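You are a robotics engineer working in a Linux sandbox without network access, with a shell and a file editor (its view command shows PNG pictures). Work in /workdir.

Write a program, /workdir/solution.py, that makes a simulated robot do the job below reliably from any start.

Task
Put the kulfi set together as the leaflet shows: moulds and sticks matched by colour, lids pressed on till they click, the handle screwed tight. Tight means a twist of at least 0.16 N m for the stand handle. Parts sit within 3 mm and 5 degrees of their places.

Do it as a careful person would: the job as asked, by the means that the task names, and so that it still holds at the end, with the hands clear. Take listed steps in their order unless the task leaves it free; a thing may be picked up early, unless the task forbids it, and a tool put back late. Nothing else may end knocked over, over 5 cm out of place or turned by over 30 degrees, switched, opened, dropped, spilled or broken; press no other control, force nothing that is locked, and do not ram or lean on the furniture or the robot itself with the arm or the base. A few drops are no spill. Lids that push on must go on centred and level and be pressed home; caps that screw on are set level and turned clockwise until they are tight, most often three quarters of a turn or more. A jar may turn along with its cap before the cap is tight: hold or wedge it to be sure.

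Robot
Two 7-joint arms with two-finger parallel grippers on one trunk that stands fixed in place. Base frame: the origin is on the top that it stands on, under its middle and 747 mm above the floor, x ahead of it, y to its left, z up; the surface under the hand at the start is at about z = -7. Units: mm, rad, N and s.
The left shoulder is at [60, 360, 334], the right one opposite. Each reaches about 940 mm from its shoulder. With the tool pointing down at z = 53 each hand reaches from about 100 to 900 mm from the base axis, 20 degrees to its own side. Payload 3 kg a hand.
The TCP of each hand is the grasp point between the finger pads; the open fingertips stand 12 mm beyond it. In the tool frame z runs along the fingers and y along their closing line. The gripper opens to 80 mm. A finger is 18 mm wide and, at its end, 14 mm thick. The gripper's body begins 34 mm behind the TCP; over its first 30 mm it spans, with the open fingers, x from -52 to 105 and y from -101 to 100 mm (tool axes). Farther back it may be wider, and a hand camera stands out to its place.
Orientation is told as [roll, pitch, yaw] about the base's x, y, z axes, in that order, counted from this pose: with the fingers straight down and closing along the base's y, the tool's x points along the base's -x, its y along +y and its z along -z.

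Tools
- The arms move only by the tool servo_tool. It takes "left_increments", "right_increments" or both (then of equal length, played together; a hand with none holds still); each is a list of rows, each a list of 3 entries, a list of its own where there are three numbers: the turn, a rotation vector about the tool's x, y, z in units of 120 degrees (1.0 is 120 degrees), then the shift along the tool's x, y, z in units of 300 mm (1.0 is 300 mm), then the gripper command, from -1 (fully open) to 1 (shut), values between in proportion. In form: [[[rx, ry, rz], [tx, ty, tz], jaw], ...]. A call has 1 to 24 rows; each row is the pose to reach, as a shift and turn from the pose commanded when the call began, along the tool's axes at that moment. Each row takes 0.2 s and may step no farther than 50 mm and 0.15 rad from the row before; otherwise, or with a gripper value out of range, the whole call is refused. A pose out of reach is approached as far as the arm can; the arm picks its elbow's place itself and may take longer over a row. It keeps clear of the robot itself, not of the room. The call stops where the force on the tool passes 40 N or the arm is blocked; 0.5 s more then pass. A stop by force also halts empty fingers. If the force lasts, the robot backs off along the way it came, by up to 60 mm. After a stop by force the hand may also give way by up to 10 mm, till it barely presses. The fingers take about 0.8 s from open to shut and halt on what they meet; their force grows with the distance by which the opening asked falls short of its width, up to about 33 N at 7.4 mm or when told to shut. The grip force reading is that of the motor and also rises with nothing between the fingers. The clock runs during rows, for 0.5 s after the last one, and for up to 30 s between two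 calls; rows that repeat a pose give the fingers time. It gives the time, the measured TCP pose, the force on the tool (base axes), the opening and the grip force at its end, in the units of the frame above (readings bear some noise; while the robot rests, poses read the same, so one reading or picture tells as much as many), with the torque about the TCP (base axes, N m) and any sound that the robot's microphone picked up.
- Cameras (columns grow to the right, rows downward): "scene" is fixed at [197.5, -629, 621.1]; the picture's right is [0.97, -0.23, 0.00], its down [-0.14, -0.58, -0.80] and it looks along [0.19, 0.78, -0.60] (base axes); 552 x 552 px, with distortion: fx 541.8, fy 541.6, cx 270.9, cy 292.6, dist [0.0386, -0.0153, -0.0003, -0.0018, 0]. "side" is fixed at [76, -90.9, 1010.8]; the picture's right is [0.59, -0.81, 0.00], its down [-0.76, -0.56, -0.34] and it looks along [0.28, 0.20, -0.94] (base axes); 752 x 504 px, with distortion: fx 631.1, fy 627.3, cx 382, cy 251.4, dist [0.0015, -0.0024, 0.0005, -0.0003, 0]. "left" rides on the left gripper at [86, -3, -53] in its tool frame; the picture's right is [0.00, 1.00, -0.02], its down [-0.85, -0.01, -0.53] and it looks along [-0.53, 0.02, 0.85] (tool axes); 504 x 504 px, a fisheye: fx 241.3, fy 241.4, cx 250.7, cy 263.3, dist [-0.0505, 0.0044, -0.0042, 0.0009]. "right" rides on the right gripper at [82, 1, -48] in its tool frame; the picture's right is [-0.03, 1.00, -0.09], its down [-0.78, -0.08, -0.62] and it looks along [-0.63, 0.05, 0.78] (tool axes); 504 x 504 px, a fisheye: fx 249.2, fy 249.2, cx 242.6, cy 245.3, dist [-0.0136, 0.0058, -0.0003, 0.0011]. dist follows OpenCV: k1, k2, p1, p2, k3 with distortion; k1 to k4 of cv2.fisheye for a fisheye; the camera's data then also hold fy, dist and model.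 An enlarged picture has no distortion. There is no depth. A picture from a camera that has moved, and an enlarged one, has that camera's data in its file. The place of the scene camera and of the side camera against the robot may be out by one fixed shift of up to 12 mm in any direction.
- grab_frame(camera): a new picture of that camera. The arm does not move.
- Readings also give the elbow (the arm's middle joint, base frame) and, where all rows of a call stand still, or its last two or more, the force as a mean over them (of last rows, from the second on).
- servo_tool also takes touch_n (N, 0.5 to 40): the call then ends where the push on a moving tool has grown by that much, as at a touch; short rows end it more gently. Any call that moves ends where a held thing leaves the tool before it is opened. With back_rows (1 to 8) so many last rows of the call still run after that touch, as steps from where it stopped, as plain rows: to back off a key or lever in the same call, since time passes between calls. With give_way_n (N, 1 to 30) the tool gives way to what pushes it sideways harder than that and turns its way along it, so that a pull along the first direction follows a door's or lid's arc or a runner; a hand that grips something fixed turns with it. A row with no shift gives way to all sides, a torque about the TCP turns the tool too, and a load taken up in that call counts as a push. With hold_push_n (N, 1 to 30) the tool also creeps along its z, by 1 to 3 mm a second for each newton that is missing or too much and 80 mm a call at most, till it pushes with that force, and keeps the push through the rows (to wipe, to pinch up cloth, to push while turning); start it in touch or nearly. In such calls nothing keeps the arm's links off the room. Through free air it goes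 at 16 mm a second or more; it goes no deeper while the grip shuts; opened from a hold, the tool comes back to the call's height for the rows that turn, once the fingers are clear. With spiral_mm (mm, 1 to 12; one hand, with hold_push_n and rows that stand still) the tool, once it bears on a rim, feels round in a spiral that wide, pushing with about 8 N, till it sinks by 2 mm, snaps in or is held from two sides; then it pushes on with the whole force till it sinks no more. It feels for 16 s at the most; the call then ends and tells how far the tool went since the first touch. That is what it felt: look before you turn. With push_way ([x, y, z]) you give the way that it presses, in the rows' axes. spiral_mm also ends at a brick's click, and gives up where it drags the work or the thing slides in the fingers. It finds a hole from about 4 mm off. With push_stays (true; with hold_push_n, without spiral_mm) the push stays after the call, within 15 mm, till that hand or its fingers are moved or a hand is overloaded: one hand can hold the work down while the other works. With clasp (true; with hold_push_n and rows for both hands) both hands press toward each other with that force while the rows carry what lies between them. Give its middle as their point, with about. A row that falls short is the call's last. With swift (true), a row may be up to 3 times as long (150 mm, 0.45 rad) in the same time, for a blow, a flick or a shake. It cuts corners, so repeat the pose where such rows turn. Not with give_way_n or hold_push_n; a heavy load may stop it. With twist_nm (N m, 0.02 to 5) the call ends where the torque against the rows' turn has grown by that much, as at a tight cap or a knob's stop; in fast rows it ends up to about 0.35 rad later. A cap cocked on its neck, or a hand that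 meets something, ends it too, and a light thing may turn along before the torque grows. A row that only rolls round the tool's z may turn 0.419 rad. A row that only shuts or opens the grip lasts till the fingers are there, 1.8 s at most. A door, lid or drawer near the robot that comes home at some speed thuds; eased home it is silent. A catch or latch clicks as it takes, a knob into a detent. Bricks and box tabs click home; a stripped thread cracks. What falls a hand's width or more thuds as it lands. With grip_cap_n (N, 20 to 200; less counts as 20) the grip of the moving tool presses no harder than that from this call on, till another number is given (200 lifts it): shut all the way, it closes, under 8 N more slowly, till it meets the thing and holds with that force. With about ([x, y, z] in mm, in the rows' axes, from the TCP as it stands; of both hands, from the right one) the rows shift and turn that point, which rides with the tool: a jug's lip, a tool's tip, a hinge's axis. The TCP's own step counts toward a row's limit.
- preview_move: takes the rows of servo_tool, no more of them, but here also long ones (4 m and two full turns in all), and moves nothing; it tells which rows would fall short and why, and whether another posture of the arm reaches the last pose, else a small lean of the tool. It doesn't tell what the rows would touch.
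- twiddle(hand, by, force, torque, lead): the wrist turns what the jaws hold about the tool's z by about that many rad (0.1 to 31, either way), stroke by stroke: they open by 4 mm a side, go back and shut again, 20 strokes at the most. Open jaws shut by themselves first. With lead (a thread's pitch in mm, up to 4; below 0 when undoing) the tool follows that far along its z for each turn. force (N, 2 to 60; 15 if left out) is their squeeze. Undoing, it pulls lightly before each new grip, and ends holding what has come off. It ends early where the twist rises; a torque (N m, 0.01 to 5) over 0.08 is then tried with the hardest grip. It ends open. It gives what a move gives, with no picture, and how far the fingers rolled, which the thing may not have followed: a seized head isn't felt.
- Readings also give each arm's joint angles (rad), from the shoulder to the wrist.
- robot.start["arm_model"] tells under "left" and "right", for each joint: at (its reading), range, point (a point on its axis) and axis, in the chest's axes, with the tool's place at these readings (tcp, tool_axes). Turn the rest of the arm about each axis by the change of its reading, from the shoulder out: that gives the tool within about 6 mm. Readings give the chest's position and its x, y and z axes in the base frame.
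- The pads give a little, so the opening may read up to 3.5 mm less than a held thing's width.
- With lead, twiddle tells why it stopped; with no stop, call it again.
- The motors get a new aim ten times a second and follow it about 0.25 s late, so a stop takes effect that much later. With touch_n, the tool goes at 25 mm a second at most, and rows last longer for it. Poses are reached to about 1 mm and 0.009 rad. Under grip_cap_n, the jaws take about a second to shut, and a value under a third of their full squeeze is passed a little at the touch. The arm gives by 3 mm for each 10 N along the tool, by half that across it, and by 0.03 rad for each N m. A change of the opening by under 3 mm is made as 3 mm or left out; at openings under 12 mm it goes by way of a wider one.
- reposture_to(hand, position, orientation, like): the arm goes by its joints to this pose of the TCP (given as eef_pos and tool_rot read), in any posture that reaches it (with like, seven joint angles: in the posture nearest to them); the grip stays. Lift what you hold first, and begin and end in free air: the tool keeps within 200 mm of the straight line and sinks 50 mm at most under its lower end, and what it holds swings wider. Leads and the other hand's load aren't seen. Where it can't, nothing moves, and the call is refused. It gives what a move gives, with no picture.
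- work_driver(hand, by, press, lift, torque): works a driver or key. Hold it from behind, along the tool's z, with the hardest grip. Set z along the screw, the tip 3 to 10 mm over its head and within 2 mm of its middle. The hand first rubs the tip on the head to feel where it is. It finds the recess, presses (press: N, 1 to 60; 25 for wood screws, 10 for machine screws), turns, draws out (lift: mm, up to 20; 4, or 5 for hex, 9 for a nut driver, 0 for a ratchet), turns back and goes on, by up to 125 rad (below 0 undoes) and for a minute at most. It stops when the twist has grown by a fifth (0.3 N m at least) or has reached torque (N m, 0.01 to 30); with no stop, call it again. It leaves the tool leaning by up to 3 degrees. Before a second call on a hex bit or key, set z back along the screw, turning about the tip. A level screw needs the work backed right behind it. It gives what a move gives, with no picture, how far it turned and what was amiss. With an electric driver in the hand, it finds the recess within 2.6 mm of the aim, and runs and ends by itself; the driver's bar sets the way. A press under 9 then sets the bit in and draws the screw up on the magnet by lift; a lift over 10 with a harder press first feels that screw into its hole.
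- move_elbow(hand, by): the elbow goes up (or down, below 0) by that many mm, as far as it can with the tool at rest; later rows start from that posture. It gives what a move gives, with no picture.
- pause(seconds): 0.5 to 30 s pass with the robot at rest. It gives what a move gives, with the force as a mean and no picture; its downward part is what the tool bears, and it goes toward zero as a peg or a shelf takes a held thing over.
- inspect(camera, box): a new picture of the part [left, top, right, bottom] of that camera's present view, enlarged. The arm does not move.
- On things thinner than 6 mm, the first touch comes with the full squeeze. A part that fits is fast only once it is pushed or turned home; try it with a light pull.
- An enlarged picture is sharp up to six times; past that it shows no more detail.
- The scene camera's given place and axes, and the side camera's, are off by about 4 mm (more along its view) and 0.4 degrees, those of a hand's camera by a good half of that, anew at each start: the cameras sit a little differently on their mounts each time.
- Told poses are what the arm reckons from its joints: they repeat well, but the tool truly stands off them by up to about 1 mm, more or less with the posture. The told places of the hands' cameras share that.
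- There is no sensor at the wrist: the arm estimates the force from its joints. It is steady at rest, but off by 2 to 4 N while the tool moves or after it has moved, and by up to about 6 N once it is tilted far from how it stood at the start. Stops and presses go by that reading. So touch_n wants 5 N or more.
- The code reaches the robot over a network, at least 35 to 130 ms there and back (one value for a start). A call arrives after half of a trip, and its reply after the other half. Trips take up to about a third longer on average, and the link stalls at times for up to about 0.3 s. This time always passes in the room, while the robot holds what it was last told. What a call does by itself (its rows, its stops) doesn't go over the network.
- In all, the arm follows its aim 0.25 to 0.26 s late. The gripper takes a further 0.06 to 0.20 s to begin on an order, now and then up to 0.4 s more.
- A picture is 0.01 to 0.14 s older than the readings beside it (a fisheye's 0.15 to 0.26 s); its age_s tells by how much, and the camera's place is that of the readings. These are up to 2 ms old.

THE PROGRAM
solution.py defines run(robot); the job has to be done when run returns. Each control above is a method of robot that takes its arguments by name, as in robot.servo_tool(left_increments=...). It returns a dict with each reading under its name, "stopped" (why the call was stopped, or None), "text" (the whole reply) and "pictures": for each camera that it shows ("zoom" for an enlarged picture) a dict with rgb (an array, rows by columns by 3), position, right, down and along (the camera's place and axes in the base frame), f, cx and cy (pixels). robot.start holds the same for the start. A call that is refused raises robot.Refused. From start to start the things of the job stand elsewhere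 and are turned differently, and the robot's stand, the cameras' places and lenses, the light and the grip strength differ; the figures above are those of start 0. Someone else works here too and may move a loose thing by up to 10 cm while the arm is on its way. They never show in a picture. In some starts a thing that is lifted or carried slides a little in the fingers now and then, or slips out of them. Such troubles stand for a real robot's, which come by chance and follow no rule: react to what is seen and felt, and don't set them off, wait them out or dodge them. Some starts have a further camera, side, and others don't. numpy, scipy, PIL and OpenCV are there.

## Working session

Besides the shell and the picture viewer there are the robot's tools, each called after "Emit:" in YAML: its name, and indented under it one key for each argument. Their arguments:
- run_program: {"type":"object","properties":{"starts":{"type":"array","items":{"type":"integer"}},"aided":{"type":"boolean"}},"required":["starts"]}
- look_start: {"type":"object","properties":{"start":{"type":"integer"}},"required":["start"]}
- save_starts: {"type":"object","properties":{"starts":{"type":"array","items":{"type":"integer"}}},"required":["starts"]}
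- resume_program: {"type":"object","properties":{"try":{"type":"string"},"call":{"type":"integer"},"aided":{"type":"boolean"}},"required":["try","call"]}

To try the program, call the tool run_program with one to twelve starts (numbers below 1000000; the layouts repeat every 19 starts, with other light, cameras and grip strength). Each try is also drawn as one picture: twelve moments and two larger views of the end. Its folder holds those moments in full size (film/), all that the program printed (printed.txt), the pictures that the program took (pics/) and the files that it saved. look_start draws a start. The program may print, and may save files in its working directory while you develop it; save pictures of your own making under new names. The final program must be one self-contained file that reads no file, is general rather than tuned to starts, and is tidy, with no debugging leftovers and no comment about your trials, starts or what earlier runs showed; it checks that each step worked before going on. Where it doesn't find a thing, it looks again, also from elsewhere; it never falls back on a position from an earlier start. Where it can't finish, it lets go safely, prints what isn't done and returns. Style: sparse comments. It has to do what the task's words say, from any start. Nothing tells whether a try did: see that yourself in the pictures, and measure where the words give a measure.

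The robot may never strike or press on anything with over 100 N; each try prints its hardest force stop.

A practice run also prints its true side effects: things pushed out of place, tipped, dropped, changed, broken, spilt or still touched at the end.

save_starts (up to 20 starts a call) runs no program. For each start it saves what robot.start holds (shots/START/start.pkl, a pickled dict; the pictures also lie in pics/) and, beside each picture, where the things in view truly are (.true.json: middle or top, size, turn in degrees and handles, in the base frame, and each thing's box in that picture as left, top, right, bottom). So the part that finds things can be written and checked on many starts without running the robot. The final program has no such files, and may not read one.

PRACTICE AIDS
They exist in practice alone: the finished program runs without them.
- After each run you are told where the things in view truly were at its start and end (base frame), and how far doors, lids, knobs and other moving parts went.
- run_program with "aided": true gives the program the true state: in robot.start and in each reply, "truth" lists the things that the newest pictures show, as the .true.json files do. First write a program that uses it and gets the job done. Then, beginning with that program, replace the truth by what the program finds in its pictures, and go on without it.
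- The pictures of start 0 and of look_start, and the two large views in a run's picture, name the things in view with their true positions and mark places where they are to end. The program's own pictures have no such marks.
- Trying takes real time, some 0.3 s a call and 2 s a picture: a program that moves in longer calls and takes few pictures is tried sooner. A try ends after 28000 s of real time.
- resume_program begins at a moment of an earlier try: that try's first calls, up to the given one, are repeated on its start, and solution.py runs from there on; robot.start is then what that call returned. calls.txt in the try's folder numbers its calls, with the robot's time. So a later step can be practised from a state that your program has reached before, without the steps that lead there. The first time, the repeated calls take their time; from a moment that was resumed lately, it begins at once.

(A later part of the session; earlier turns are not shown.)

```bash
cd /workdir && cat dev/e_job.py
```

```text
class Bench:
    """What is known of the table, and the ways to get about on it and to look at it."""

    def __init__(self, robot):
        self.arms = left, right = Arm(robot, "left"), Arm(robot, "right")
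        left.other, right.other = right, left
        self.parked = set()
        self.stand = self.background = None
        self.middle, self.far = np.array([300.0, 0.0, 0.0]), 445.0
        self.loose, self.unsure, self.mistakes, self.sockets, self.views = [], [], [], [], []
        self.ledges = np.zeros(Relief.SHAPE, bool)
        self.secured, self.failures = set(), []

    def bodies(self):
        if not self.views:
            return [Body("unknown", None, 1, self.middle)]
        return self.stand.solids() + self.loose + self.sockets

    def relief(self, without=()):
        return Relief(self.middle, self.far, self.ledges, [body for body in self.bodies() if body not in without])

    def travel(self, arm, place, axes):
        """Takes the hand up and over everything, to the pose or to the lowest safe place above it."""
        relief = self.relief()
        points = np.vstack(arm.surface(80) + ((arm.held.hull(),) if arm.held else ()))
        ceiling = self.middle[2] + relief.CEILING
        place = place + UP * np.clip(relief.headroom(place + points @ axes.T), 0, ceiling - place[2])
        change = arm.chain.inverse(place[None], axes[None])[0][0] - arm.joints
        joints = arm.joints + np.outer(np.linspace(0, 1, 41), change)
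        places, turns = arm.chain.forward(joints)[:2]
        safe = places[:, 2] + np.maximum(relief.headroom(places[:, None] + points @ turns.swapaxes(1, 2)),
                                         30 - relief.wrist_room(arm.chain.wrist_points(joints)))
        pace = max(np.linalg.norm(np.diff(places, axis=0), axis=1).max() / 36,
                   np.linalg.norm(rotvec(turns[1:] @ turns[:-1].swapaxes(1, 2)), axis=1).max() / 0.13)
        first, last = np.clip([arm.place[2], place[2]], safe.max(), ceiling)
        shares = eased(int(1.5 * (40 * pace + abs(last - first) / 100)) + 2)
        joints = arm.joints + np.outer(shares, change)
        places, turns = arm.chain.forward(joints)[:2]
        front = np.maximum(places[:, 0] + (turns[:, 0] @ points.T).max(1),
                           arm.chain.wrist_points(joints)[..., 0].max(1) + relief.WRIST - 20)
        places[:, 0] -= np.maximum(front - max(relief.DEPTH, front[0], front[-1]), 0)
        places[:, 2] = first + shares * (last - first)
        self.parked.discard(arm)
        arm.follow(arm.line(np.r_[arm.place[:2], first], arm.axes, 30))
        arm.follow(list(zip(places, turns)))
        arm.move(place, axes, 30)

    def park(self, arm):
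        if arm not in self.parked:
            self.travel(arm, arm.rest_place, TOOL_DOWN)
            self.parked.add(arm)

    def bring(self, arm, place, axes):
        self.park(arm.other)
        for ahead, aside in ((460, 250), (500, 130), (480, 10)):
            if arm.twist() > (0.7 if arm.held else 0.6):
                self.travel(arm, np.array([ahead, aside * arm.outward, 320.0]), TOOL_DOWN)
                with suppress(Refusal):
                    arm.untwist()
        self.travel(arm, np.array(place, float), axes)

    def overview(self, arm):
        if not arm.held and arm.opening < 80:
            arm.set_jaws(80)
        view = arm.look()
        view.mask_hand([arm.carried(view.tool)] if arm.held else [])
        return view

    def bounds(self):
        return (10 if self.background else 110, self.middle[0] + 300), (self.middle[1] - 600, self.middle[1] + 600)

    def spot_stand(self, views):
        """Finds the stand in these pictures. Tells whether it did."""
        moves = freedom([3, 3, 0 if self.stand else 10], [0, 0, 0.04])
        fits = [fit_outline([view], guess, moves) for view in views
                for guess in (search_stand(view, self.bounds(), self.stand), self.stand) if guess]
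        fits = [fit for fit in fits if fit[1] > 0.6 and sorted(fit[0].colours) == sorted(2 * RING_COLOURS)]
        if fits:
            best = max(fits, key=QUALITY)[0]
            steps = np.rint(rotvec((self.stand or best).axes @ best.axes.T)[2] * 3 / np.pi) + np.arange(-1, 2)
            turned = [best.moved(0, UP * step * np.pi / 3, best.foot) for step in steps]
            self.stand = max(turned, key=lambda stand: colour_match(views, stand))
        return bool(fits)

    def find_stand(self):
        self.stand = None
        for ahead, aside in ((420, 200), (480, 300), (380, 140)):
            views = []
            for arm in sorted(self.arms, key=lambda arm: arm.outward * arm.place[1]):
                self.travel(arm, np.array([ahead, arm.outward * aside, 280.0]), tool_axes(0, 0.35))
                views.append(self.overview(arm))
            if self.spot_stand(views):
                return
        raise Trouble("the stand is nowhere to be seen")

    def mark_out(self):
        """Lays the work area and the arms' rest places round the stand."""
        self.middle, self.far = self.stand.foot, self.stand.foot[0] + 145
        for arm, least in zip(self.arms, (350, 470)):
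            x, y, _ = arm.chain.shoulder
            aside = arm.outward * max(arm.outward * self.middle[1] + 470, least)
            arm.rest_place = np.array([x + np.sqrt(420 ** 2 - min((aside - y) ** 2, 1.2e5)), aside, 300])

    def vantage_poses(self, arm, point, count):
        """Tool poses from which the camera sees the point in ways as different as can be."""
        yaw, pitch, distance = (v.ravel() for v in np.meshgrid(np.radians(np.arange(0, 360, 15)),
                                                               [-0.15, 0.2, 0.45], [200, 300]))
        axes = np.array([tool_axes(*angles) for angles in zip(yaw, pitch)])
        places = point - distance[:, None] * (axes @ arm.eye_axes[:, 2]) - axes @ arm.eye
        points = places[:, None] + np.vstack(arm.surface(80)) @ axes.swapaxes(1, 2)
        relief = self.relief()
        places[:, 2] += np.maximum(relief.headroom(points), 0)
        joints, ease = arm.reach(places, axes)
        rows = np.flatnonzero((ease > 0.3) & relief.admits(points) & (points[..., 0].max(1) < relief.far + 100))
        if len(rows) < count:
            return []
        traits = np.c_[axes.reshape(-1, 9), 3 * pitch, distance / 80][rows]
        chosen = [0]
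        while len(chosen) < count:
            chosen.append(np.linalg.norm(traits[:, None] - traits[chosen], axis=2).min(1).argmax())
        return [(places[row], axes[row]) for row in sorted(rows[chosen], key=lambda row: joints[row, 6])]

    def calibrate(self):
        """Measures the stand's place and size, and the errors of the hand cameras' given places."""
        sightings = []
        for arm in self.arms:
            for pose in self.vantage_poses(arm, self.stand.centre, 6):
                with suppress(Trouble):
                    self.bring(arm, *pose)
                rough, _ = fit_outline([arm.look()], self.stand, freedom([6, 6, 8], [0, 0, 0.03]))
                view = arm.zoom(rough)
                stand, quality = fit_outline([view], rough, freedom([2, 2, 3], [0.02] * 3))
                if quality > 0.6:
                    self.stand = rough
                    sightings.append((self.arms.index(arm), view, stand.ring_centres()))
            if sum(camera == self.arms.index(arm) for camera, _, _ in sightings) < 4:
                raise Trouble("the stand's rings can't be made out")
        self.stand, errors, misfit = adjust(self.stand, sightings)
        if misfit > 4:
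            raise Trouble("the pictures of the stand don't agree")
        self.middle = np.r_[self.middle[:2], self.stand.foot[2]]
        for arm, error in zip(self.arms, errors):
            arm.eye_error = error

    def wanted(self):
        """How many parts of each kind and colour have to lie about."""
        counts = Counter((kind, self.stand.seat(kind, ring).colour)
                         for kind in ORDER for ring in self.stand.vacant(kind))
        return counts - Counter((arm.held.kind, arm.held.colour) for arm in self.arms if arm.held)

    def survey(self):
        """Looks over the whole table and finds the stand and the loose parts."""
        views, sure = [], [part for part in self.loose if part not in self.unsure]
        for ahead, offsets in ((70, (390, 240, 90)), (170, (430, 300, 160, 30))):
            for arm in sorted(self.arms, key=lambda arm: arm in self.parked):
                for offset in offsets[::-1] if arm not in self.parked else offsets:
                    place = [max(self.middle[0], 310) + ahead, self.middle[1] + arm.outward * offset, 260]
                    self.bring(arm, place, tool_axes(0, 0.35))
                    views.append(self.overview(arm))
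            if self.spot_stand(views) and self.spot_parts(views, sure):
                break
        if self.views is not views:
            raise Trouble("the stand is nowhere to be seen")

    def spot_parts(self, views, sure):
        """Tells whether all parts show. Those that have moved or could not be taken need a closer look."""
        wanted = self.wanted()
        standing, self.unsure = find_parts(views, wanted, self.stand, self.bounds(), self.mistakes, self.background)
        self.loose = standing + self.unsure
        for part in standing:
            missed = any(np.linalg.norm((failed.place - part.foot)[:2]) < 15 for _, failed in self.failures)
            if missed or (self.background and not any(map(part.resembles, sure))):
                self.unsure.append(part)
            else:
                self.note_socket(part)
        if not self.views:
            self.far = max(self.far, leaflet_foot(views, self.stand) - 5)
        self.views = views
        extent = zip(Relief.CORNER, Relief.CORNER + Relief.SHAPE)
        self.ledges = find_ledges(views, self.bodies(), extent, self.middle[2])
        if not self.background and len(standing) == sum(wanted.values()):
            self.background = [view.without(self.bodies()) for view in views]
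        return len(self.loose) == sum(wanted.values())

    def note_socket(self, part):
        """A stick that stands on the tray does so in a socket."""
        if part.kind == "stick" and part.upright and part.foot[2] < self.middle[2] + 12:
            self.sockets = [socket for socket in self.sockets if np.linalg.norm(socket.foot - part.foot) > 20]
            self.sockets.append(Body("socket", None, part.scale, part.foot + 25 * (part.axis - UP)))

    def examine(self, guess):
        """Measures from several sides a part that seems to have fallen."""
        arm = min(self.arms, key=lambda arm: (not self.vantage_poses(arm, guess.centre, 3), bool(arm.held),
                                              abs(np.linalg.norm(guess.centre - arm.chain.shoulder) - 560)))
        views = []
        for pose in self.vantage_poses(arm, guess.centre, 3):
            with suppress(Trouble):
                self.bring(arm, *pose)
                self.overview(arm)
                views.append(arm.zoom(guess, 25))
                views[-1].mask_hand([arm.carried(views[-1].tool)] if arm.held else [])
        self.loose.remove(guess)
        self.unsure.remove(guess)
        search = PartSearch(guess.at(self.stand.foot), views if len(views) > 1 else self.views, self.bodies())
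        options = search.refined([(0.7, guess), (0.7, guess.at(guess.top, -guess.axis))]
                                 + search.tumbled(guess.centre[:2, None] + [-55, 55]))
        score, part = max(options, key=lambda option: option[0] + 0.05 * option[1].upright)
        if score < 0.65:
            self.mistakes.append(guess)
            raise Trouble(f"what looked like the {guess} is something else")
        self.book(part)

    def book(self, part):
        """Enters a part that has been measured as home or as loose."""
        ring = self.stand.ring_at(part)
        seat = self.stand.seat(part.kind, ring)
        level = min(part.height, self.stand.scale * ENTRY_HEIGHT["stick"] - (seat.foot - self.stand.foot)[2])
        miss = part.foot + level * (part.axis - UP) - seat.foot
        if (np.hypot(*miss[:2]) < 3.2 and abs(miss[2]) < 2.2 and part.colour == seat.colour
                and ring in self.stand.ready(part.kind)
                and (part.kind in ("mould", "stick") or (part.kind, ring) in self.secured)):
            self.stand.fitted.add((part.kind, ring))
        else:
            self.loose.append(part)

    def locate(self, arm, part, error, lean=0.003):
        """Measures a part from close by."""
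        view = arm.zoom(part)
        blockers = [body for body in self.bodies() if not body.resembles(part)]
        blockers += [arm.carried(view.tool)] if arm.held else []
        if abs(part.axis[2]) > 0.98:
            lean = lean if part.upright and part.kind != "stick" else max(lean, 0.02)
            moves = freedom([error, error, error / 2], [lean, lean, 0])
        else:
            moves = freedom([error, error, 0.4], [0.01, 0.01, 0.04])
        first = fit_outline([view], part, moves, blockers)
        found, quality = max(first, fit_outline([view], first[0], moves / 2, blockers), key=QUALITY)
        if quality < (0.35 if part.kind == "handle" else 0.5):
            raise Trouble(f"the {part} is not where it was")
        return found

    def locate_stand(self, arm, view, error):
        blockers = self.loose + ([arm.carried(view.tool)] if arm.held else [])
        stand, quality = fit_outline([view], self.stand, freedom([error, error, 0], [0, 0, error / 60]), blockers)
        if quality < 0.5:
            raise Trouble("the stand is not where it was")
        self.stand = stand

    def locate_held(self, arm):
        """Measures how the part sits in the fingers. Tells whether it has slid in them."""
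        pressed = np.clip((arm.width + PAD_GIVE) / arm.grip.width, 0.955, 1)
        view = arm.zoom(arm.carried(arm.measured))
        part, quality, squash = max(((*fit_held(view, arm.carried(view.tool), share, 1), share)
                                     for share in ((pressed, pressed - 0.025) if arm.held.kind == "mould" else (1,))),
                                    key=QUALITY)
        if quality < (0.55 if part.kind == "handle" else 0.66):
            rough = search_held(arm.zoom(part, 25), arm.carried(view.tool), squash)
            again = fit_held(arm.zoom(rough), rough, squash, 1.5)
            if again[1] > max(quality + 0.05, 0.42):
                part, quality = again
        if quality < 0.36 or not between_pads(view, part, squash):
            return False
        arm.attach(part, view.tool)
        lean = np.arctan2(arm.held.axis[0], -arm.held.axis[2])
        planned = arm.held.at(arm.grip.foot, UP @ tool_axes(0, arm.grip.lean))
        slid = np.linalg.norm((arm.held.top - planned.top)[::2]) > 3 or np.cos(lean - arm.grip.lean) < np.cos(0.07)
        if slid:
            arm.grip = arm.grip._replace(foot=tuple(arm.held.foot * [1, 0, 1]), lean=lean)
< truncated lines 269-410 >
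...ost > 24 or best.start.cost > 6:
            best = min(best, self.best_transfer(planner, [part for part in parts if part.upright]), key=COST)
        if best.cost > 24:
            best = min(best, self.best_relocation(planner, parts), *(self.best_shove(planner, part) for part in parts),
                       *(self.best_removal(planner, part) for part in parts if not planner.pick_ups(part)), key=COST)
        if best.cost == np.inf:
            raise Trouble(f"no {kind} can be reached")
        return best

    def fetch(self, plan):
        arm, grip, part = plan.arm, plan.grip, plan.part
        self.attempt = [(arm, plan.start)]
        self.bring(arm, plan.start.place, plan.start.axes)
        arm.set_jaws(grip.width + GRASP_PLAY)
        arm.clicked = False

        def aim():
            rotation = turn(swing(plan.part.axis, part.axis))
            place = part.foot + rotation @ (plan.start.place - plan.part.foot)
            arm.move(np.r_[place[:2], arm.place[2]], rotation @ plan.start.axes)
            return place

        arm.look()
        part = self.locate(arm, part, 4)
        hover = np.r_[aim()[:2], part.hull()[:, 2].max() + FINGERTIP + 18]
        if not arm.sink(hover):
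            raise Trouble(f"the hand met something above the {part}")
        arm.settle()
        part = self.locate(arm, part, 2)
        place = aim()
        if arm.feel(place - 3 * grip.lands * UP, 6 if grip.lands else 8, gentle=9 if grip.lands else 4):
            if arm.place[2] > place[2] + 4:
                self.attempt.append((None, plan.start))
                raise Trouble(f"the hand met something beside the {part}")
            arm.move(arm.place + 0.6 * UP)
        arm.set_jaws(0)
        if not -6 < arm.width - grip.width < 3:
            arm.set_jaws(grip.width + GRASP_PLAY)
            raise Trouble(f"the fingers missed the {part}")
        self.loose.remove(plan.part)
        self.note_socket(part)
        arm.grip = grip
        arm.attach(part, arm.measured)
        arm.held = arm.held.at(arm.held.foot * [1, 0, 1], unit(arm.held.axis * [1, 0, 1]))
        ring = self.stand.ring_at(part)
        rest = self.stand.seat(part.kind, ring).foot - part.foot
        half_in = np.hypot(*rest[:2]) < 4 and -rest[2] < self.depth(part) - 3
        if part.kind in ("handle", "lid") and grip.final and half_in and self.push_home(arm, arm.place + rest * UP):
            return self.finish(arm, ring)
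        self.lift(arm, part)

    def lift(self, arm, part):
        """Raises a part, having drawn it out from under whatever it could catch on."""
        hull = part.hull(48)
        for body in self.bodies():
            away = min((hull - body.centre) * [1, 1, 0], key=np.linalg.norm)
            missing = body.radius + 3 - np.linalg.norm(away)
            if missing > 0 and body.upright and body.top[2] > hull[:, 2].max() + 5:
                arm.feel(arm.place + min(missing + 1, 15) * unit(away) + UP)
        arm.move(arm.place + 40 * (part.axis if part.upright else UP), step=12)

    def remove(self, plan):
        self.fetch(plan)
        if plan.arm.held:
            self.put_aside(plan.arm)

    def rearrange(self, plan):
        """Moves something along the table, and looks where it has got to."""
        arm = plan.arm
        self.failures.append((arm, plan.start))
        self.bring(arm, plan.start.place, plan.start.axes)
        {Shove: self.shove, Drag: self.drag, Relocation: self.carry_stand}[type(plan)](arm, plan)
        arm.move(arm.place + 50 * UP, step=15)
        self.survey()

    def shove(self, arm, plan):
        arm.set_jaws(0)
        if arm.feel(plan.start.place, 6, gentle=9):
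            if arm.place[2] > plan.start.place[2] + 6:
                raise Trouble(f"the hand met something beside the {plan.part}")
            arm.move(arm.place + 1.5 * UP)
        arm.feel(arm.place + plan.stroke, 6)
        arm.move(arm.place - 3 * unit(plan.stroke))

    def drag(self, arm, plan):
        """The fingers feel for the lid again after each short pull, because one that leans sinks under them."""
        arm.set_jaws(0)
        lowest = plan.part.hull()[:, 2].min() + FINGERTIP + 3
        if not arm.sink(plan.start.place + 40 * UP):
            raise Trouble(f"the hand met something above the {plan.part}")
        for pull in (5, 5, 5, np.linalg.norm(plan.stroke) - 15):
            arm.feel(np.r_[arm.place[:2], min(lowest, arm.place[2] - 1)], 6, gentle=35)
            arm.feel(arm.place + pull * unit(plan.stroke) - UP, 9)

    def carry_stand(self, arm, plan):
        """Carries the stand, just clear of the table, to another place."""
        width = side_grip(plan.part, 0, 0.0).width
        arm.set_jaws(width + GRASP_PLAY)
        self.locate_stand(arm, arm.look(), 4)
        place = plan.start.place + (self.stand.foot - plan.part.foot) * [1, 1, 0]
        arm.move(np.r_[place[:2], arm.place[2]])
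        if arm.feel(place, gentle=4) and arm.place[2] > place[2] + 4:
            raise Trouble("the hand met something above the stand")
        arm.set_jaws(0)
        if abs(arm.width - width) < 5:
            arm.move(arm.place + 6 * UP, step=3)
            arm.feel(arm.place + plan.stroke, 10)
            arm.feel(arm.place - 7 * UP, 12, gentle=7)
        arm.set_jaws(width + GRASP_PLAY)

    def hand_over(self, giver):
        """Passes a lid that was taken upside down to the other hand, which takes it the right way up."""
        taker = giver.other
        if taker.held:
            self.put_aside(taker)
        self.bring(giver, *easier_pose(giver, giver.held.at([400, 0, self.middle[2] + 320], taker.outward * Y), 0))
        giver.settle()
        self.locate_held(giver)
        lid = giver.carried(giver.measured)
        taker.grip = side_grip(lid, 0, 0.0)
        place, axes = easier_pose(taker, lid, np.pi / 2)
        self.travel(taker, place + 120 * lid.axis, axes)
        taker.set_jaws(taker.grip.width + 2 * GRASP_PLAY)
        taker.move(place + 50 * lid.axis, step=15)
        taker.feel(place, 10)
        if np.linalg.norm(taker.measured[0] - place) < 5:
            taker.set_jaws(0)
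        if abs(taker.width - taker.grip.width) < 4:
            giver.held = None
            taker.attach(lid, taker.measured)
        (giver if taker.held else taker).set_jaws(taker.grip.width + 2 * GRASP_PLAY)
        taker.move(place + 120 * lid.axis, step=15)
        if not taker.held:
            raise Trouble(f"the {lid} could not be handed over")

    def deliver(self, arm):
        if arm.held.kind == "lid" and np.cos(arm.grip.lean) < 0:
            return self.hand_over(arm)
        planner = self.planner()
        for goals, good_enough in zip(self.goal_sets(planner, arm.held), (4, 14, np.inf)):
            cost, goal, end = planner.delivery(arm, goals)
            if cost < good_enough:
                break
        else:
            self.put_aside(arm)
            raise Trouble("a part had to be put aside for a new grip")
        self.attempt = [(arm, end)]
        self.bring(arm, end.place, end.axes)
        view = arm.look()
        if self.locate_held(arm):
            return
        if goals[goal]:
            self.set_down(arm, goal)
        else:
            ring = self.stand.ring_at(goal)
            with suppress(Trouble):
                self.locate_stand(arm, view, 4)
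            self.fit_in(arm, ring)

    def align(self, arm, goal):
        """Brings the held part in line above `goal`. Gives the tool's place once the part is down there."""
        axes = turn(swing(arm.carried().axis, goal.axis)) @ arm.axes
        place = goal.foot - axes @ arm.held.foot
        arm.move(place + UP * (arm.carried().foot - goal.foot)[2], axes, 10)
        return place

    def release(self, arm):
        part, arm.held = arm.carried(arm.measured), None
        self.loose.append(part)
        arm.set_jaws(arm.grip.width + RELEASE_PLAY)
        arm.move(np.r_[arm.place[:2], part.hull()[:, 2].max() + FINGERTIP + 25], step=15)
        return self.loose.pop()

    def set_down(self, arm, spot):
        if not arm.sink(self.align(arm, spot) + (45 if spot.kind == "stick" else 25) * UP):
            raise Trouble(f"something is in the way of the {spot}")
        arm.settle()
        self.locate_held(arm)
        touched = arm.feel(self.align(arm, spot) - 8 * UP, 6, gentle=18)
        points = np.vstack([arm.held.hull(), arm.surface(arm.grip.width)[0]])
        if not touched or (arm.place + points @ arm.axes.T)[:, 2].min() > self.middle[2] + TRAY_FLOOR + 5:
            raise Trouble(f"the {spot} found no flat place")
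        arm.move(arm.place + 0.3 * UP)
        self.loose.append(spot.at(self.release(arm).foot, spot.axis))

    def depth(self, part):
        """How far a part goes into its seat."""
        return self.stand.scale * (ENTRY_HEIGHT[part.kind] - SEAT_HEIGHT[part.kind])

    def target(self, arm, kind, ring):
        """The seat of the held part, measured on what it goes into."""
        if kind not in HOSTS:
            self.locate_stand(arm, arm.zoom(self.stand), 1.5)
            return self.stand.seat(kind, ring)
        seat, host = self.stand.seat(kind, ring), self.stand.seat(HOSTS[kind], ring)
        return seat.at(seat.foot + (self.locate(arm, host, 1.5).top - host.top) * [1, 1, 0])

    def fit_in(self, arm, ring):
        seat = self.stand.seat(arm.held.kind, ring)
        hover = self.align(arm, seat) + UP * (self.depth(seat) + self.HOVER[seat.kind])
        if not arm.sink(hover):
            raise Trouble(f"something is in the way of the {seat}")
        for _ in range(3):
            arm.settle()
            if self.locate_held(arm):
                return
            if self.push_home(arm, self.align(arm, self.target(arm, seat.kind, ring))):
                return self.finish(arm, ring)
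            arm.move(np.r_[arm.place[:2], hover[2]], step=15)
        raise Trouble(f"the {seat} does not go in")

    def push_home(self, arm, place):
        """Lowers the held part into its seat by touch. Tells whether it got there."""
        kind, depth = arm.held.kind, self.depth(arm.held)
        if not arm.feel(place - 7 * UP, 6, gentle=min(depth, 6) + 13):
            return False
        short = arm.place[2] - place[2]
        if kind == "handle":
            return short < depth - 3
        if kind == "lid":
            for force in (24, 31, 36):
                if arm.clicked or short > depth - 1:
                    break
                arm.feel(arm.place - 19 * UP, force, gentle=19)
            return arm.clicked or arm.place[2] - place[2] < 0.8
        if kind == "stick" and short < depth - 8:
            arm.feel(place - 10 * UP, 14, gentle=19)
            return arm.place[2] - place[2] < 2.5
        return short < 1.6

    def finish(self, arm, ring):
        """Lets go of a part that has gone into its seat, and checks that it is home."""
        kind = arm.held.kind
        if kind == "handle":
            self.screw_tight(arm)
        else:
            self.secured.add((kind, ring))
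            self.release(arm)
        self.loose.append(self.stand.seat(kind, ring))
        self.locate_stand(arm, arm.look(), 4)
        part = self.locate(arm, self.stand.seat(kind, ring), 2, lean=0.03)
        self.loose.pop()
        self.book(part)

    def screw_tight(self, arm):
        upright = turn(swing(arm.axes[:, 2], -UP)) @ arm.axes
        knob = arm.carried().foot[2] + GRIP_SITES["handle"][0][0] * self.stand.scale + PAD_MIDDLE
        centred = np.r_[self.stand.foot[:2], knob]
        arm.held = None
        if np.linalg.norm(centred - arm.place) > 2 or arm.axes[2, 2] > -np.cos(0.03):
            arm.set_jaws(arm.grip.width + GRASP_PLAY)
            arm.move(centred, upright, 10)
        for _ in range(4):
            arm.twiddle(12, TIGHT_TORQUE)
            if arm.reply["stopped"]:
                break
        if "torque asked" in (arm.reply["stopped"] or ""):
            self.secured.add(("handle", None))
        arm.move(arm.place + 45 * UP, step=15)

    def assemble(self):
        self.survey()
        for _ in self.steps:
            kinds = [kind for kind in ORDER if self.stand.vacant(kind)]
            if not kinds:
                return
            unsure = [part for part in self.unsure if part.kind == kinds[0]]
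            loaded = [arm for arm in self.arms if arm.held and arm.held.kind == kinds[0]]
            if unsure:
                self.examine(unsure[0])
            elif loaded:
                self.deliver(loaded[0])
            else:
                plan = self.choose(kinds[0])
                {Transfer: self.fetch, Removal: self.remove}.get(type(plan), self.rearrange)(plan)

    def put_aside(self, arm):
        spots = self.free_spots(arm.held)
        poses = [arm.held.at(spot) for spot in spots if arm.held.kind != "stick"]
        poses += [arm.held.laid(spot, bearing) for spot in spots[:4] for bearing in np.radians(np.arange(0, 360, 60))]
        cost, goal, end = self.planner().delivery(arm, {pose: 1 if pose.upright else 5 for pose in poses})
        if cost < np.inf:
            self.bring(arm, end.place, end.axes)
            self.set_down(arm, goal)
        elif spots:
            spot = spots[arm.reach(spots + 100 * UP, np.tile(TOOL_DOWN, (len(spots), 1, 1)))[1].argmax()]
            self.bring(arm, spot, TOOL_DOWN)
            arm.feel(spot, 6)
            self.release(arm)

    def leave(self):
        """Empties the hands and takes them clear."""
        for arm in sorted(self.arms, key=lambda arm: arm in self.parked):
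            for step in [self.put_aside] * 2 + [self.park] * 2:
                if arm.held or step == self.park:
                    try:
                        step(arm)
                    except Trouble as trouble:
                        print(f"While leaving: {trouble}.")

    def run(self):
        marked, calibrated, troubles = False, False, []
        while len(troubles) < self.MOST_TROUBLES and max(Counter(troubles).values(), default=0) < self.MOST_REPEATS:
            try:
                if not calibrated:
                    self.find_stand()
                    if not marked:
                        self.mark_out()
                    marked = True
                    self.calibrate()
                    calibrated = True
                self.assemble()
                break
            except (Trouble, np.linalg.LinAlgError) as trouble:
                print(f"Looking again: {trouble}.")
                troubles.append((str(trouble), len(self.secured)))
                self.failures, self.attempt = self.failures + self.attempt, []
        self.leave()
        if not calibrated:
            print("Not done: the stand could not be measured, so no part is fitted.")
            return
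        missing = [str(self.stand.seat(kind, ring)) for kind in ORDER for ring in self.stand.vacant(kind)]
        print(f"Not done: {', '.join(missing)}." if missing else "The kulfi set is assembled.")


def run(robot):
    Job(robot).run()
```

```bash
cd /workdir && sed -n 266,412p dev/e_job.py
```

```text
        slid = np.linalg.norm((arm.held.top - planned.top)[::2]) > 3 or np.cos(lean - arm.grip.lean) < np.cos(0.07)
        if slid:
            arm.grip = arm.grip._replace(foot=tuple(arm.held.foot * [1, 0, 1]), lean=lean)
        return slid


class Job(Bench):
    """The steps of the assembly."""

    MOST_TROUBLES, MOST_REPEATS, MOST_STEPS = 30, 5, 130
    CRAMPED = 250
    HOVER = {"handle": 25, "mould": 25, "lid": 38, "stick": 14}

    def __init__(self, robot):
        super().__init__(robot)
        self.attempt = []
        self.steps = iter(range(self.MOST_STEPS))

    def planner(self, without=()):
        return Planner(self.arms, self.relief(without), self.failures)

    def free_spots(self, part):
        """Flat places, the roomiest and handiest first, where the part can be set down."""
        _, y, z = self.middle
        grid = ground_grid(((150, self.far), (y - 420, y + 420)), 2, z)
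        spots = grid[roughness(self.views, grid, part.radii[0] + 13) < 0.035]
        spots = spots[(spots[:, 0] > 190) & (spots[:, 0] < self.far - 40) & (np.abs(spots[:, 1] - y) < 380)]
        room = np.min([np.linalg.norm(spots[:, None, :2] - body.hull()[:, :2], axis=2).min(1) - 50 * (not body.upright)
                       for body in self.bodies() if body is not part], axis=0)
        room[np.linalg.norm((spots - self.stand.foot)[:, :2], axis=1) < self.stand.radius] = 0
        merit = np.where(room > part.radius + 8, np.minimum(room, 100) + np.minimum(spots[:, 0], 250) / 2, -np.inf)
        for arm in self.arms:
            merit += np.interp(np.linalg.norm((spots - arm.chain.shoulder)[:, :2], axis=1),
                               [180, 340, 680, 800], [-150, 0, 0, -30])
        chosen = []
        while len(chosen) < 16 and np.isfinite(merit).any():
            chosen.append(spots[merit.argmax()] + UP * TRAY_FLOOR / 2)
            apart = np.linalg.norm(spots - chosen[-1], axis=1)
            merit -= np.where(apart < 45, np.inf, np.maximum(200 - apart, 0) / 5)
        return chosen

    def goal_sets(self, planner, part):
        """Ever wider choices of where to bring the part: its seats, places to stand it, places to lay it."""
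        seats = (self.stand.seat(part.kind, ring) for ring in self.stand.ready(part.kind))
        goals = {seat: 0.0 for seat in seats if seat.colour == part.colour
                 and not any(other.covers(seat) for other in self.loose if other is not part)}
        yield goals
        spots = feet = self.free_spots(part)
        if part.kind == "stick":
            feet = [socket.foot for socket in self.sockets if not any(map(part.at(socket.foot).resembles, self.loose))]
        goals = planner.extended(goals, [part.at(foot) for foot in feet])
        yield goals
        bearings = [] if part.kind == "lid" else np.radians(np.arange(0, 360, 45))
        yield planner.extended(goals, [part.laid(spot, bearing) for spot in spots[:6] for bearing in bearings])

    def best_transfer(self, planner, parts):
        """The easiest transfer of one of the parts, by way of stopovers where no arm can do it in one go."""
        choices = {part: self.goal_sets(planner, part) for part in parts if planner.pick_ups(part)}
        for good_enough in (7, 18, np.inf):
            best = min((planner.transfer(part, next(goals)) for part, goals in choices.items()),
                       key=COST, default=NO_TRANSFER)
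            if best.cost < good_enough:
                break
        return best

    def best_shove(self, planner, part):
        """The shove or drag after which the part is easiest to take, or else nearest to a roomy place."""
        later = self.planner(without=[part])
        *_, goals = self.goal_sets(later, part)
        spots, best = self.free_spots(part)[:6], NO_TRANSFER
        for shove in sorted([*planner.shoves(part), *planner.drags(part)], key=COST):
            if shove.cost + 5 >= best.cost:
                break
            front = part.centre + unit(shove.stroke) * ((part.hull() - part.centre) @ unit(shove.stroke)).max()
            track = np.linspace(front, front + shove.stroke, int(np.linalg.norm(shove.stroke) / 2))[4:-4] * [1, 1, 0]
            rim = roughness(self.views, track[:, None] + [self.middle[2] * UP] * 3, 1).max() > 0.06
            remoteness = min((np.linalg.norm(shove.part.centre - spot) for spot in spots), default=0)
            cost = shove.cost + 40 * rim + min(later.transfer(shove.part, goals).cost, 30 + remoteness / 5)
            if cost < best.cost:
                best = shove._replace(cost=cost)
        return best

    def best_removal(self, planner, part):
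        """The easiest pick-up among the fewest neighbours that have to go for the fingers to get at the part."""
        near = sorted((other for other in self.loose if other is not part),
                      key=lambda other: np.linalg.norm(other.hull()[:, None] - part.hull(), axis=2).min())
        for count in range(1, 5):
            later = self.planner(without=near[:count])
            if (any(plan.cost < 6 for plan in later.pick_ups(part))
                    or any(plan.start.cost < 2.5 for plan in later.drags(part))):
                plan = min((plan for other in near[:count] for plan in planner.pick_ups(other)),
                           key=COST, default=NO_TRANSFER)
                effort = sum(7 if other.kind == "stick" else 3 for other in near[:count])
                return Removal(plan.cost + 22 + effort, *plan[1:])
        return NO_TRANSFER

    def elbow_room(self, places):
        return np.min([np.linalg.norm((places - arm.chain.shoulder)[..., :2], axis=-1) for arm in self.arms], axis=0)

    def stand_shifts(self):
        """Straight ways, each well apart from the others, along which the stand can go to a free place."""
        foot, radius = self.stand.foot, self.stand.radius
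        relief = Relief(self.middle, self.far, self.ledges, self.loose + self.sockets)
        cell = np.rint(foot[:2] - relief.CORNER)[::-1].astype(int).tolist()
        free = cv2.circle(1 - self.ledges.astype(np.uint8), cell, int(radius + 20), 1, -1)
        free[relief.layer(0, 0).reshape(free.shape) > foot[2]] = 0
        room = cv2.distanceTransform(free, cv2.DIST_L2, 5).ravel()
        shifts = ground_grid([(-130, 131)] * 2, 5, 0).reshape(-1, 3)
        along = room[relief.cells(np.linspace(foot, foot + shifts, 14))]
        handy = self.elbow_room(foot + shifts)
        astray = np.linalg.norm(foot + shifts - self.middle, axis=1)
        merit = np.minimum(handy, 330) / 3 + np.minimum(along[-1] - radius, 30) - np.clip(astray, 20, 60)
        merit[(along.min(0) < min(radius + 3, along[0, 0] - 1)) | (along[-1] < radius + 5) | (handy < self.CRAMPED + 10)
              | (foot[0] + shifts[:, 0] + radius > self.far - 25)] = 0
        chosen = [0 * UP]
        while True:
            merit[np.linalg.norm(shifts - chosen[-1], axis=1) < 40] = 0
            if len(chosen) > 4 or not merit.any():
                return chosen[1:]
            chosen.append(shifts[merit.argmax()])

    def best_relocation(self, planner, parts):
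        """The move of the stand after which one of the parts is easiest to bring home."""
        best = NO_TRANSFER
        for shift in self.stand_shifts():
            plan = planner.relocation("post" if self.stand.vacant("handle") else "handle", shift)
            if plan.cost < best.cost:
                later = copy.copy(self)
                later.stand = self.stand.moved(shift, 0 * UP, self.stand.foot)
                cost = plan.cost + 15 + later.best_transfer(later.planner(), parts).cost
                best = min(best, plan._replace(cost=cost), key=COST)
        return best

    def choose(self, kind):
        """What to do next. Fallen parts come first, because the stand is more in the way the fuller it is."""
        planner = self.planner()
        parts = [part for part in self.loose if part.kind == kind]
        if not parts:
            raise Trouble(f"no further {kind} is to be seen")
        if self.elbow_room(self.stand.foot) < self.CRAMPED:
            best = self.best_relocation(planner, parts)
            if best.cost < 45:
                return best
        best = self.best_transfer(planner, [part for part in parts if not part.upright])
        if best.cost > 24 or best.start.cost > 6:
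            best = min(best, self.best_transfer(planner, [part for part in parts if part.upright]), key=COST)
        if best.cost > 24:
```

```bash
cd /workdir && cat dev/c_arm.py
```

```text
class Chain:
    """An arm's joints. It tells which poses the arm reaches with its elbow up."""

    def __init__(self, model, chest):
        self.home = np.array(model["at"])
        self.low, self.high = np.array(model["range"]).T
        self.points, self.lines = np.array(model["point"]) + chest, unit(np.array(model["axis"]))
        self.tcp, self.tool = np.array(model["tcp"]) + chest, np.array(model["tool_axes"]).T
        self.shoulder = self.points[0]
        self.neutral = np.array([0, 0.1, 0, 2.2, 0, 0.9, (self.low[6] + self.high[6]) / 2])

    def forward(self, joints):
        """Tool places and axes, and the joints' points and lines, for rows of joint angles."""
        rotation, shift = np.tile(np.eye(3), (len(joints), 1, 1)), np.zeros((len(joints), 3))
        points, lines = [], []
        for point, line, angles in zip(self.points, self.lines, (joints - self.home).T):
            points.append(rotation @ point + shift)
            lines.append(rotation @ line)
            rotation = rotation @ turn(np.outer(angles, line))
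            shift = points[-1] - rotation @ point
        return rotation @ self.tcp + shift, rotation @ self.tool, np.stack(points, 1), np.stack(lines, 1)

    def inverse(self, places, axes):
        """Joint angles for the poses, and the ease of each: below 0 is out of reach, 1 is far from all limits."""
        centring = np.array([0, 0, 40, 0, 10, 0])
        aim = places - 200 * axes[:, :, 2] - self.shoulder
        joints = np.tile(self.neutral, (len(places), 1))
        joints[:, 0] = self.lines[0, 2] * np.arctan2(aim[:, 1], aim[:, 0])
        for _ in range(14):
            place, tool, points, lines = self.forward(joints)
            miss = np.c_[places - place, 200 * (axes - tool)[:, :, 2]]
            slopes = np.dstack([np.cross(lines, place[:, None] - points),
                                200 * np.cross(lines, tool[:, None, :, 2])])[:, :6]
            pull = slopes @ miss[..., None] - (centring * joints[:, :6])[..., None]
            step = np.linalg.solve(slopes @ slopes.swapaxes(1, 2) + np.diag(centring + 5), pull)[..., 0]
            joints[:, :6] += step / np.maximum(np.abs(step).max(1, keepdims=True) / 0.4, 1)
        rest = tool.swapaxes(1, 2) @ axes
        joints[:, 6] += np.arctan2(rest[:, 1, 0], rest[:, 0, 0]) * np.sign(self.lines[6] @ self.tool[:, 2])
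        wrist = np.linalg.norm(points[:, 5] - self.shoulder, axis=1)
        spare = np.minimum(joints - self.low, self.high - joints)
        ease = np.min([(wrist - 224) / 40, (680 - wrist) / 50, (joints[:, 5] + 0.2) / 0.3, (joints[:, 1] + 0.95) / 0.2,
                       (0.7 - np.abs(joints[:, 2])) / 0.3, (1.4 - np.abs(joints[:, 4])) / 0.5,
                       (spare[:, [0, 1, 6]].min(1) - 0.3) / 0.4], axis=0)
        return joints, np.where(np.linalg.norm(miss, axis=1) < 1, np.minimum(ease, 1), -1)

    def wrist_points(self, joints):
        """The middles of balls that hold the wrist's housings and the forearm's end."""
        _, _, points, lines = self.forward(joints)
        offsets = self.lines[0, 2] * np.array([[0, 0], [0, 70], [-80, 65], [-170, 20]])
        return points[:, 5:6] + offsets @ lines[:, 4:6]


def picture_pose(picture):
    axes = np.c_[picture["right"], picture["down"], picture["along"]]
    return np.array(picture["position"], float), turn(rotvec(axes))


class Arm:
    """One arm with its gripper and camera. `place` and `axes` follow the pose that is commanded."""

    def __init__(self, robot, side):
        self.robot, self.side = robot, side
        self.chain = Chain(robot.start["arm_model"][side], np.array(robot.start["chest position"]))
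        self.outward = np.sign(self.chain.shoulder[1])
        self.read(robot.start)
        self.place, self.axes = self.measured
        self.opening = 80.0
        self.held = self.grip = self.other = None
        self.rest_place = self.chain.shoulder + 480 * X
        self.clicked = False
        self.lens = robot.start["pictures"][side]
        position, axes = picture_pose(self.lens)
        self.eye, self.eye_axes = self.axes.T @ (position - self.place), self.axes.T @ axes
        self.eye_error, self.greys = np.zeros(6), []

    def read(self, reply):
        self.reply = reply
        self.measured = (np.array(reply[self.side + "_eef_pos"], float),
                         Rotation.from_euler("xyz", reply[self.side + "_tool_rot"]).as_matrix() @ TOOL_DOWN)
        self.width, self.joints = reply[self.side + "_width"], np.array(reply[self.side + "_joint angles"])

    def call(self, control, **arguments):
        try:
            self.read(getattr(self.robot, control)(**arguments))
        except self.robot.Refused as refusal:
            raise Refusal(f"{control} was refused: {refusal}") from refusal
        self.clicked |= "snap" in self.reply["text"]
        if self.held and self.width < self.grip.width / 2:
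            lost, self.held = self.held, None
            self.place, self.axes = self.measured
            raise Trouble(f"the {lost} slipped out of the fingers")

    @lru_cache(maxsize=None)
    def surface(self, opening):
        """Points on the fingers and on the rest of the hand, in the tool frame."""
        boxes = hand_boxes(opening)
        fingers = [box_points(low, high, 6) for low, high in boxes[:8]]
        rest = [box_points(low, high, 11) for low, high in boxes[8:]]
        housing = self.eye - 12 * self.eye_axes[:, 2]
        rest.append(housing + box_points(np.full(3, -14.0), np.full(3, 14.0), 7) @ self.eye_axes.T)
        rest += [box_points(point - 7, point + 7, 14) for point in np.linspace([30, 0, -92], housing, 7)]
        rest += [circle(-UP * back, UP, 50, 20)[0] for back in range(130, 261, 26)]
        return np.vstack(fingers), np.vstack(rest)

    def reach(self, places, axes):
        """Joint angles and ease for the poses, with the other arm at its rest place."""
        joints, ease = self.chain.inverse(places, axes)
        other = np.linspace(self.other.chain.shoulder, self.other.rest_place, 3)
        for point, least in ((-207 * UP, [190, 190, 275]), (self.eye, [155, 120, 165]),
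                             (100 * Y - 80 * UP, [140, 110, 160]), (-100 * Y - 80 * UP, [140, 110, 160])):
            away = np.linalg.norm(((places + axes @ point)[:, None] - other)[..., :2], axis=2)
            ease = np.minimum(ease, (away - least).min(1) / 30)
        return joints, ease

    def carried(self, pose=None):
        """The held part in the base frame."""
        place, axes = pose or (self.place, self.axes)
        return self.held.at(place + axes @ self.held.foot, axes @ self.held.axis)

    def attach(self, part, pose):
        place, axes = pose
        self.held = part.at(axes.T @ (part.foot - place), axes.T @ part.axis)

    def send(self, poses, **options):
        """Plays one call's rows. Tells whether it was stopped."""
        rows = [[(rotvec(self.axes.T @ axes) / np.radians(120)).tolist(),
                 (self.axes.T @ (place - self.place) / 300).tolist(), 1 - float(self.opening) / 40]
                for place, axes in poses]
        self.call("servo_tool", **{self.side + "_increments": rows}, **options)
        stopped = bool(self.reply["stopped"])
        self.place, self.axes = self.measured if stopped else poses[-1]
        return stopped

    def line(self, place, axes, step=40.0):
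        spin = rotvec(axes @ self.axes.T)
        count = int(1.5 * max(np.linalg.norm(place - self.place) / step, np.linalg.norm(spin) / 0.14)) + 1
        return [(self.place + share * (place - self.place), turn(share * spin) @ self.axes) for share in eased(count)]

    def follow(self, poses):
        """Moves through free air and checks that the hand arrived. If not, it backs away along its path."""
        path = [(self.place, self.axes)] + poses
        for first in range(0, len(poses), 22):
            self.send(poses[first:first + 22])
            why = self.reply["stopped"]
            shift, spin = self.measured[0] - self.place, rotvec(self.measured[1] @ self.axes.T)
            if why or np.linalg.norm(shift) > 8 or np.linalg.norm(spin) > 0.06:
                self.place, self.axes = self.measured
                gaps = [np.linalg.norm(place - self.place) + 100 * np.linalg.norm(axes - self.axes)
                        for place, axes in path]
                back = max([row for row in range(np.argmin(gaps)) if gaps[row] > 60], default=0)
                self.send(self.line(*path[back])[:22])
                raise Trouble(f"the {self.side} arm did not get there ({why or 'out of reach'})")
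            self.place, self.axes = self.place + 0.4 * shift, turn(0.3 * spin) @ self.axes

    def move(self, place, axes=None, step=40.0):
        self.follow(self.line(place, self.axes if axes is None else axes, step))

    def feel(self, place, force=8.0, gentle=0.0):
        """Goes straight to `place`, slowly over the last `gentle` mm. Tells whether a touch ended the move.

        The force is only an estimate, so an earlier touch has to be felt twice.
        """
        for _ in range(2):
            start, axes = self.place, self.axes
            length, way = np.linalg.norm(place - start), unit(place - start)
            quick = max(length - gentle, 0)
            marks = np.r_[np.linspace(0, quick, int(np.ceil(quick / 45)) + 1)[1:],
                          np.linspace(quick, length, min(int((length - quick) / 1.3), 15) + 2)[1:]]
            if not self.send([(start + mark * way, axes) for mark in marks], touch_n=force):
                return False
            self.place, self.axes = start + way * (way @ (self.measured[0] - start)), axes
            if np.linalg.norm(place - self.place) < gentle + 1:
                break
        return True

    def sink(self, place):
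        """Goes down to a place in free air, if it is above it. Tells whether the way was clear."""
        if self.place[2] > place[2] + 1:
            self.feel(place)
        return self.place[2] < place[2] + 9

    def twist(self):
        """How far the first and third joints have crept round against each other."""
        return min(abs(self.joints[2]), abs(self.joints[2] - self.joints[0]) / 2)

    def untwist(self):
        """Takes up the same pose with the elbow up."""
        joints = self.chain.inverse(self.place[None], self.axes[None])[0][0]
        self.call("reposture_to", hand=self.side, position=self.place.tolist(), like=joints.tolist(),
                  orientation=Rotation.from_matrix(self.axes @ TOOL_DOWN).as_euler("xyz").tolist())
        self.place, self.axes = self.measured

    def twiddle(self, angle, torque):
        self.call("twiddle", hand=self.side, by=angle, force=20, torque=torque, lead=THREAD_LEAD * np.sign(angle))
        (self.place, self.axes), self.opening = self.measured, self.width

    def set_jaws(self, opening):
        self.opening = opening
        self.send([(self.place, self.axes)] * 2)

    def view(self, picture):
        position, axes = picture_pose(picture)
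        tool = axes @ self.eye_axes.T
        return View(picture, position + axes @ self.eye_error[:3], axes @ turn(self.eye_error[3:]),
                    (position - tool @ self.eye, tool), self.width, np.median(self.greys, axis=0))

    def settle(self):
        self.call("pause", seconds=0.6)

    def look(self):
        """The camera's whole view, once the arm is still."""
        self.settle()
        self.lens = self.robot.grab_frame(camera=self.side)["pictures"][self.side]
        self.greys.append(unit(np.median(self.lens["rgb"][GRIPPER_IN_PICTURE].reshape(-1, 3), axis=0) + 1))
        return self.view(self.lens)

    def zoom(self, thing, margin=7):
        """An enlarged view of the thing."""
        place, axes = self.measured
        camera = Camera(self.lens, place + axes @ self.eye, axes @ self.eye_axes)
        pixels = camera.project(thing.hull()[:, None] + margin * np.vstack([np.eye(3), -np.eye(3)])).reshape(-1, 2)
        half = np.clip(np.ptp(pixels, axis=0).max() / 2, 36, 200)
        middle = np.clip((pixels.min(0) + pixels.max(0)) / 2, half, camera.size - half - 1)
        box = [int(v) for v in np.r_[middle - half, middle + half]]
        return self.view(self.robot.inspect(camera=self.side, box=box)["pictures"]["zoom"])
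```

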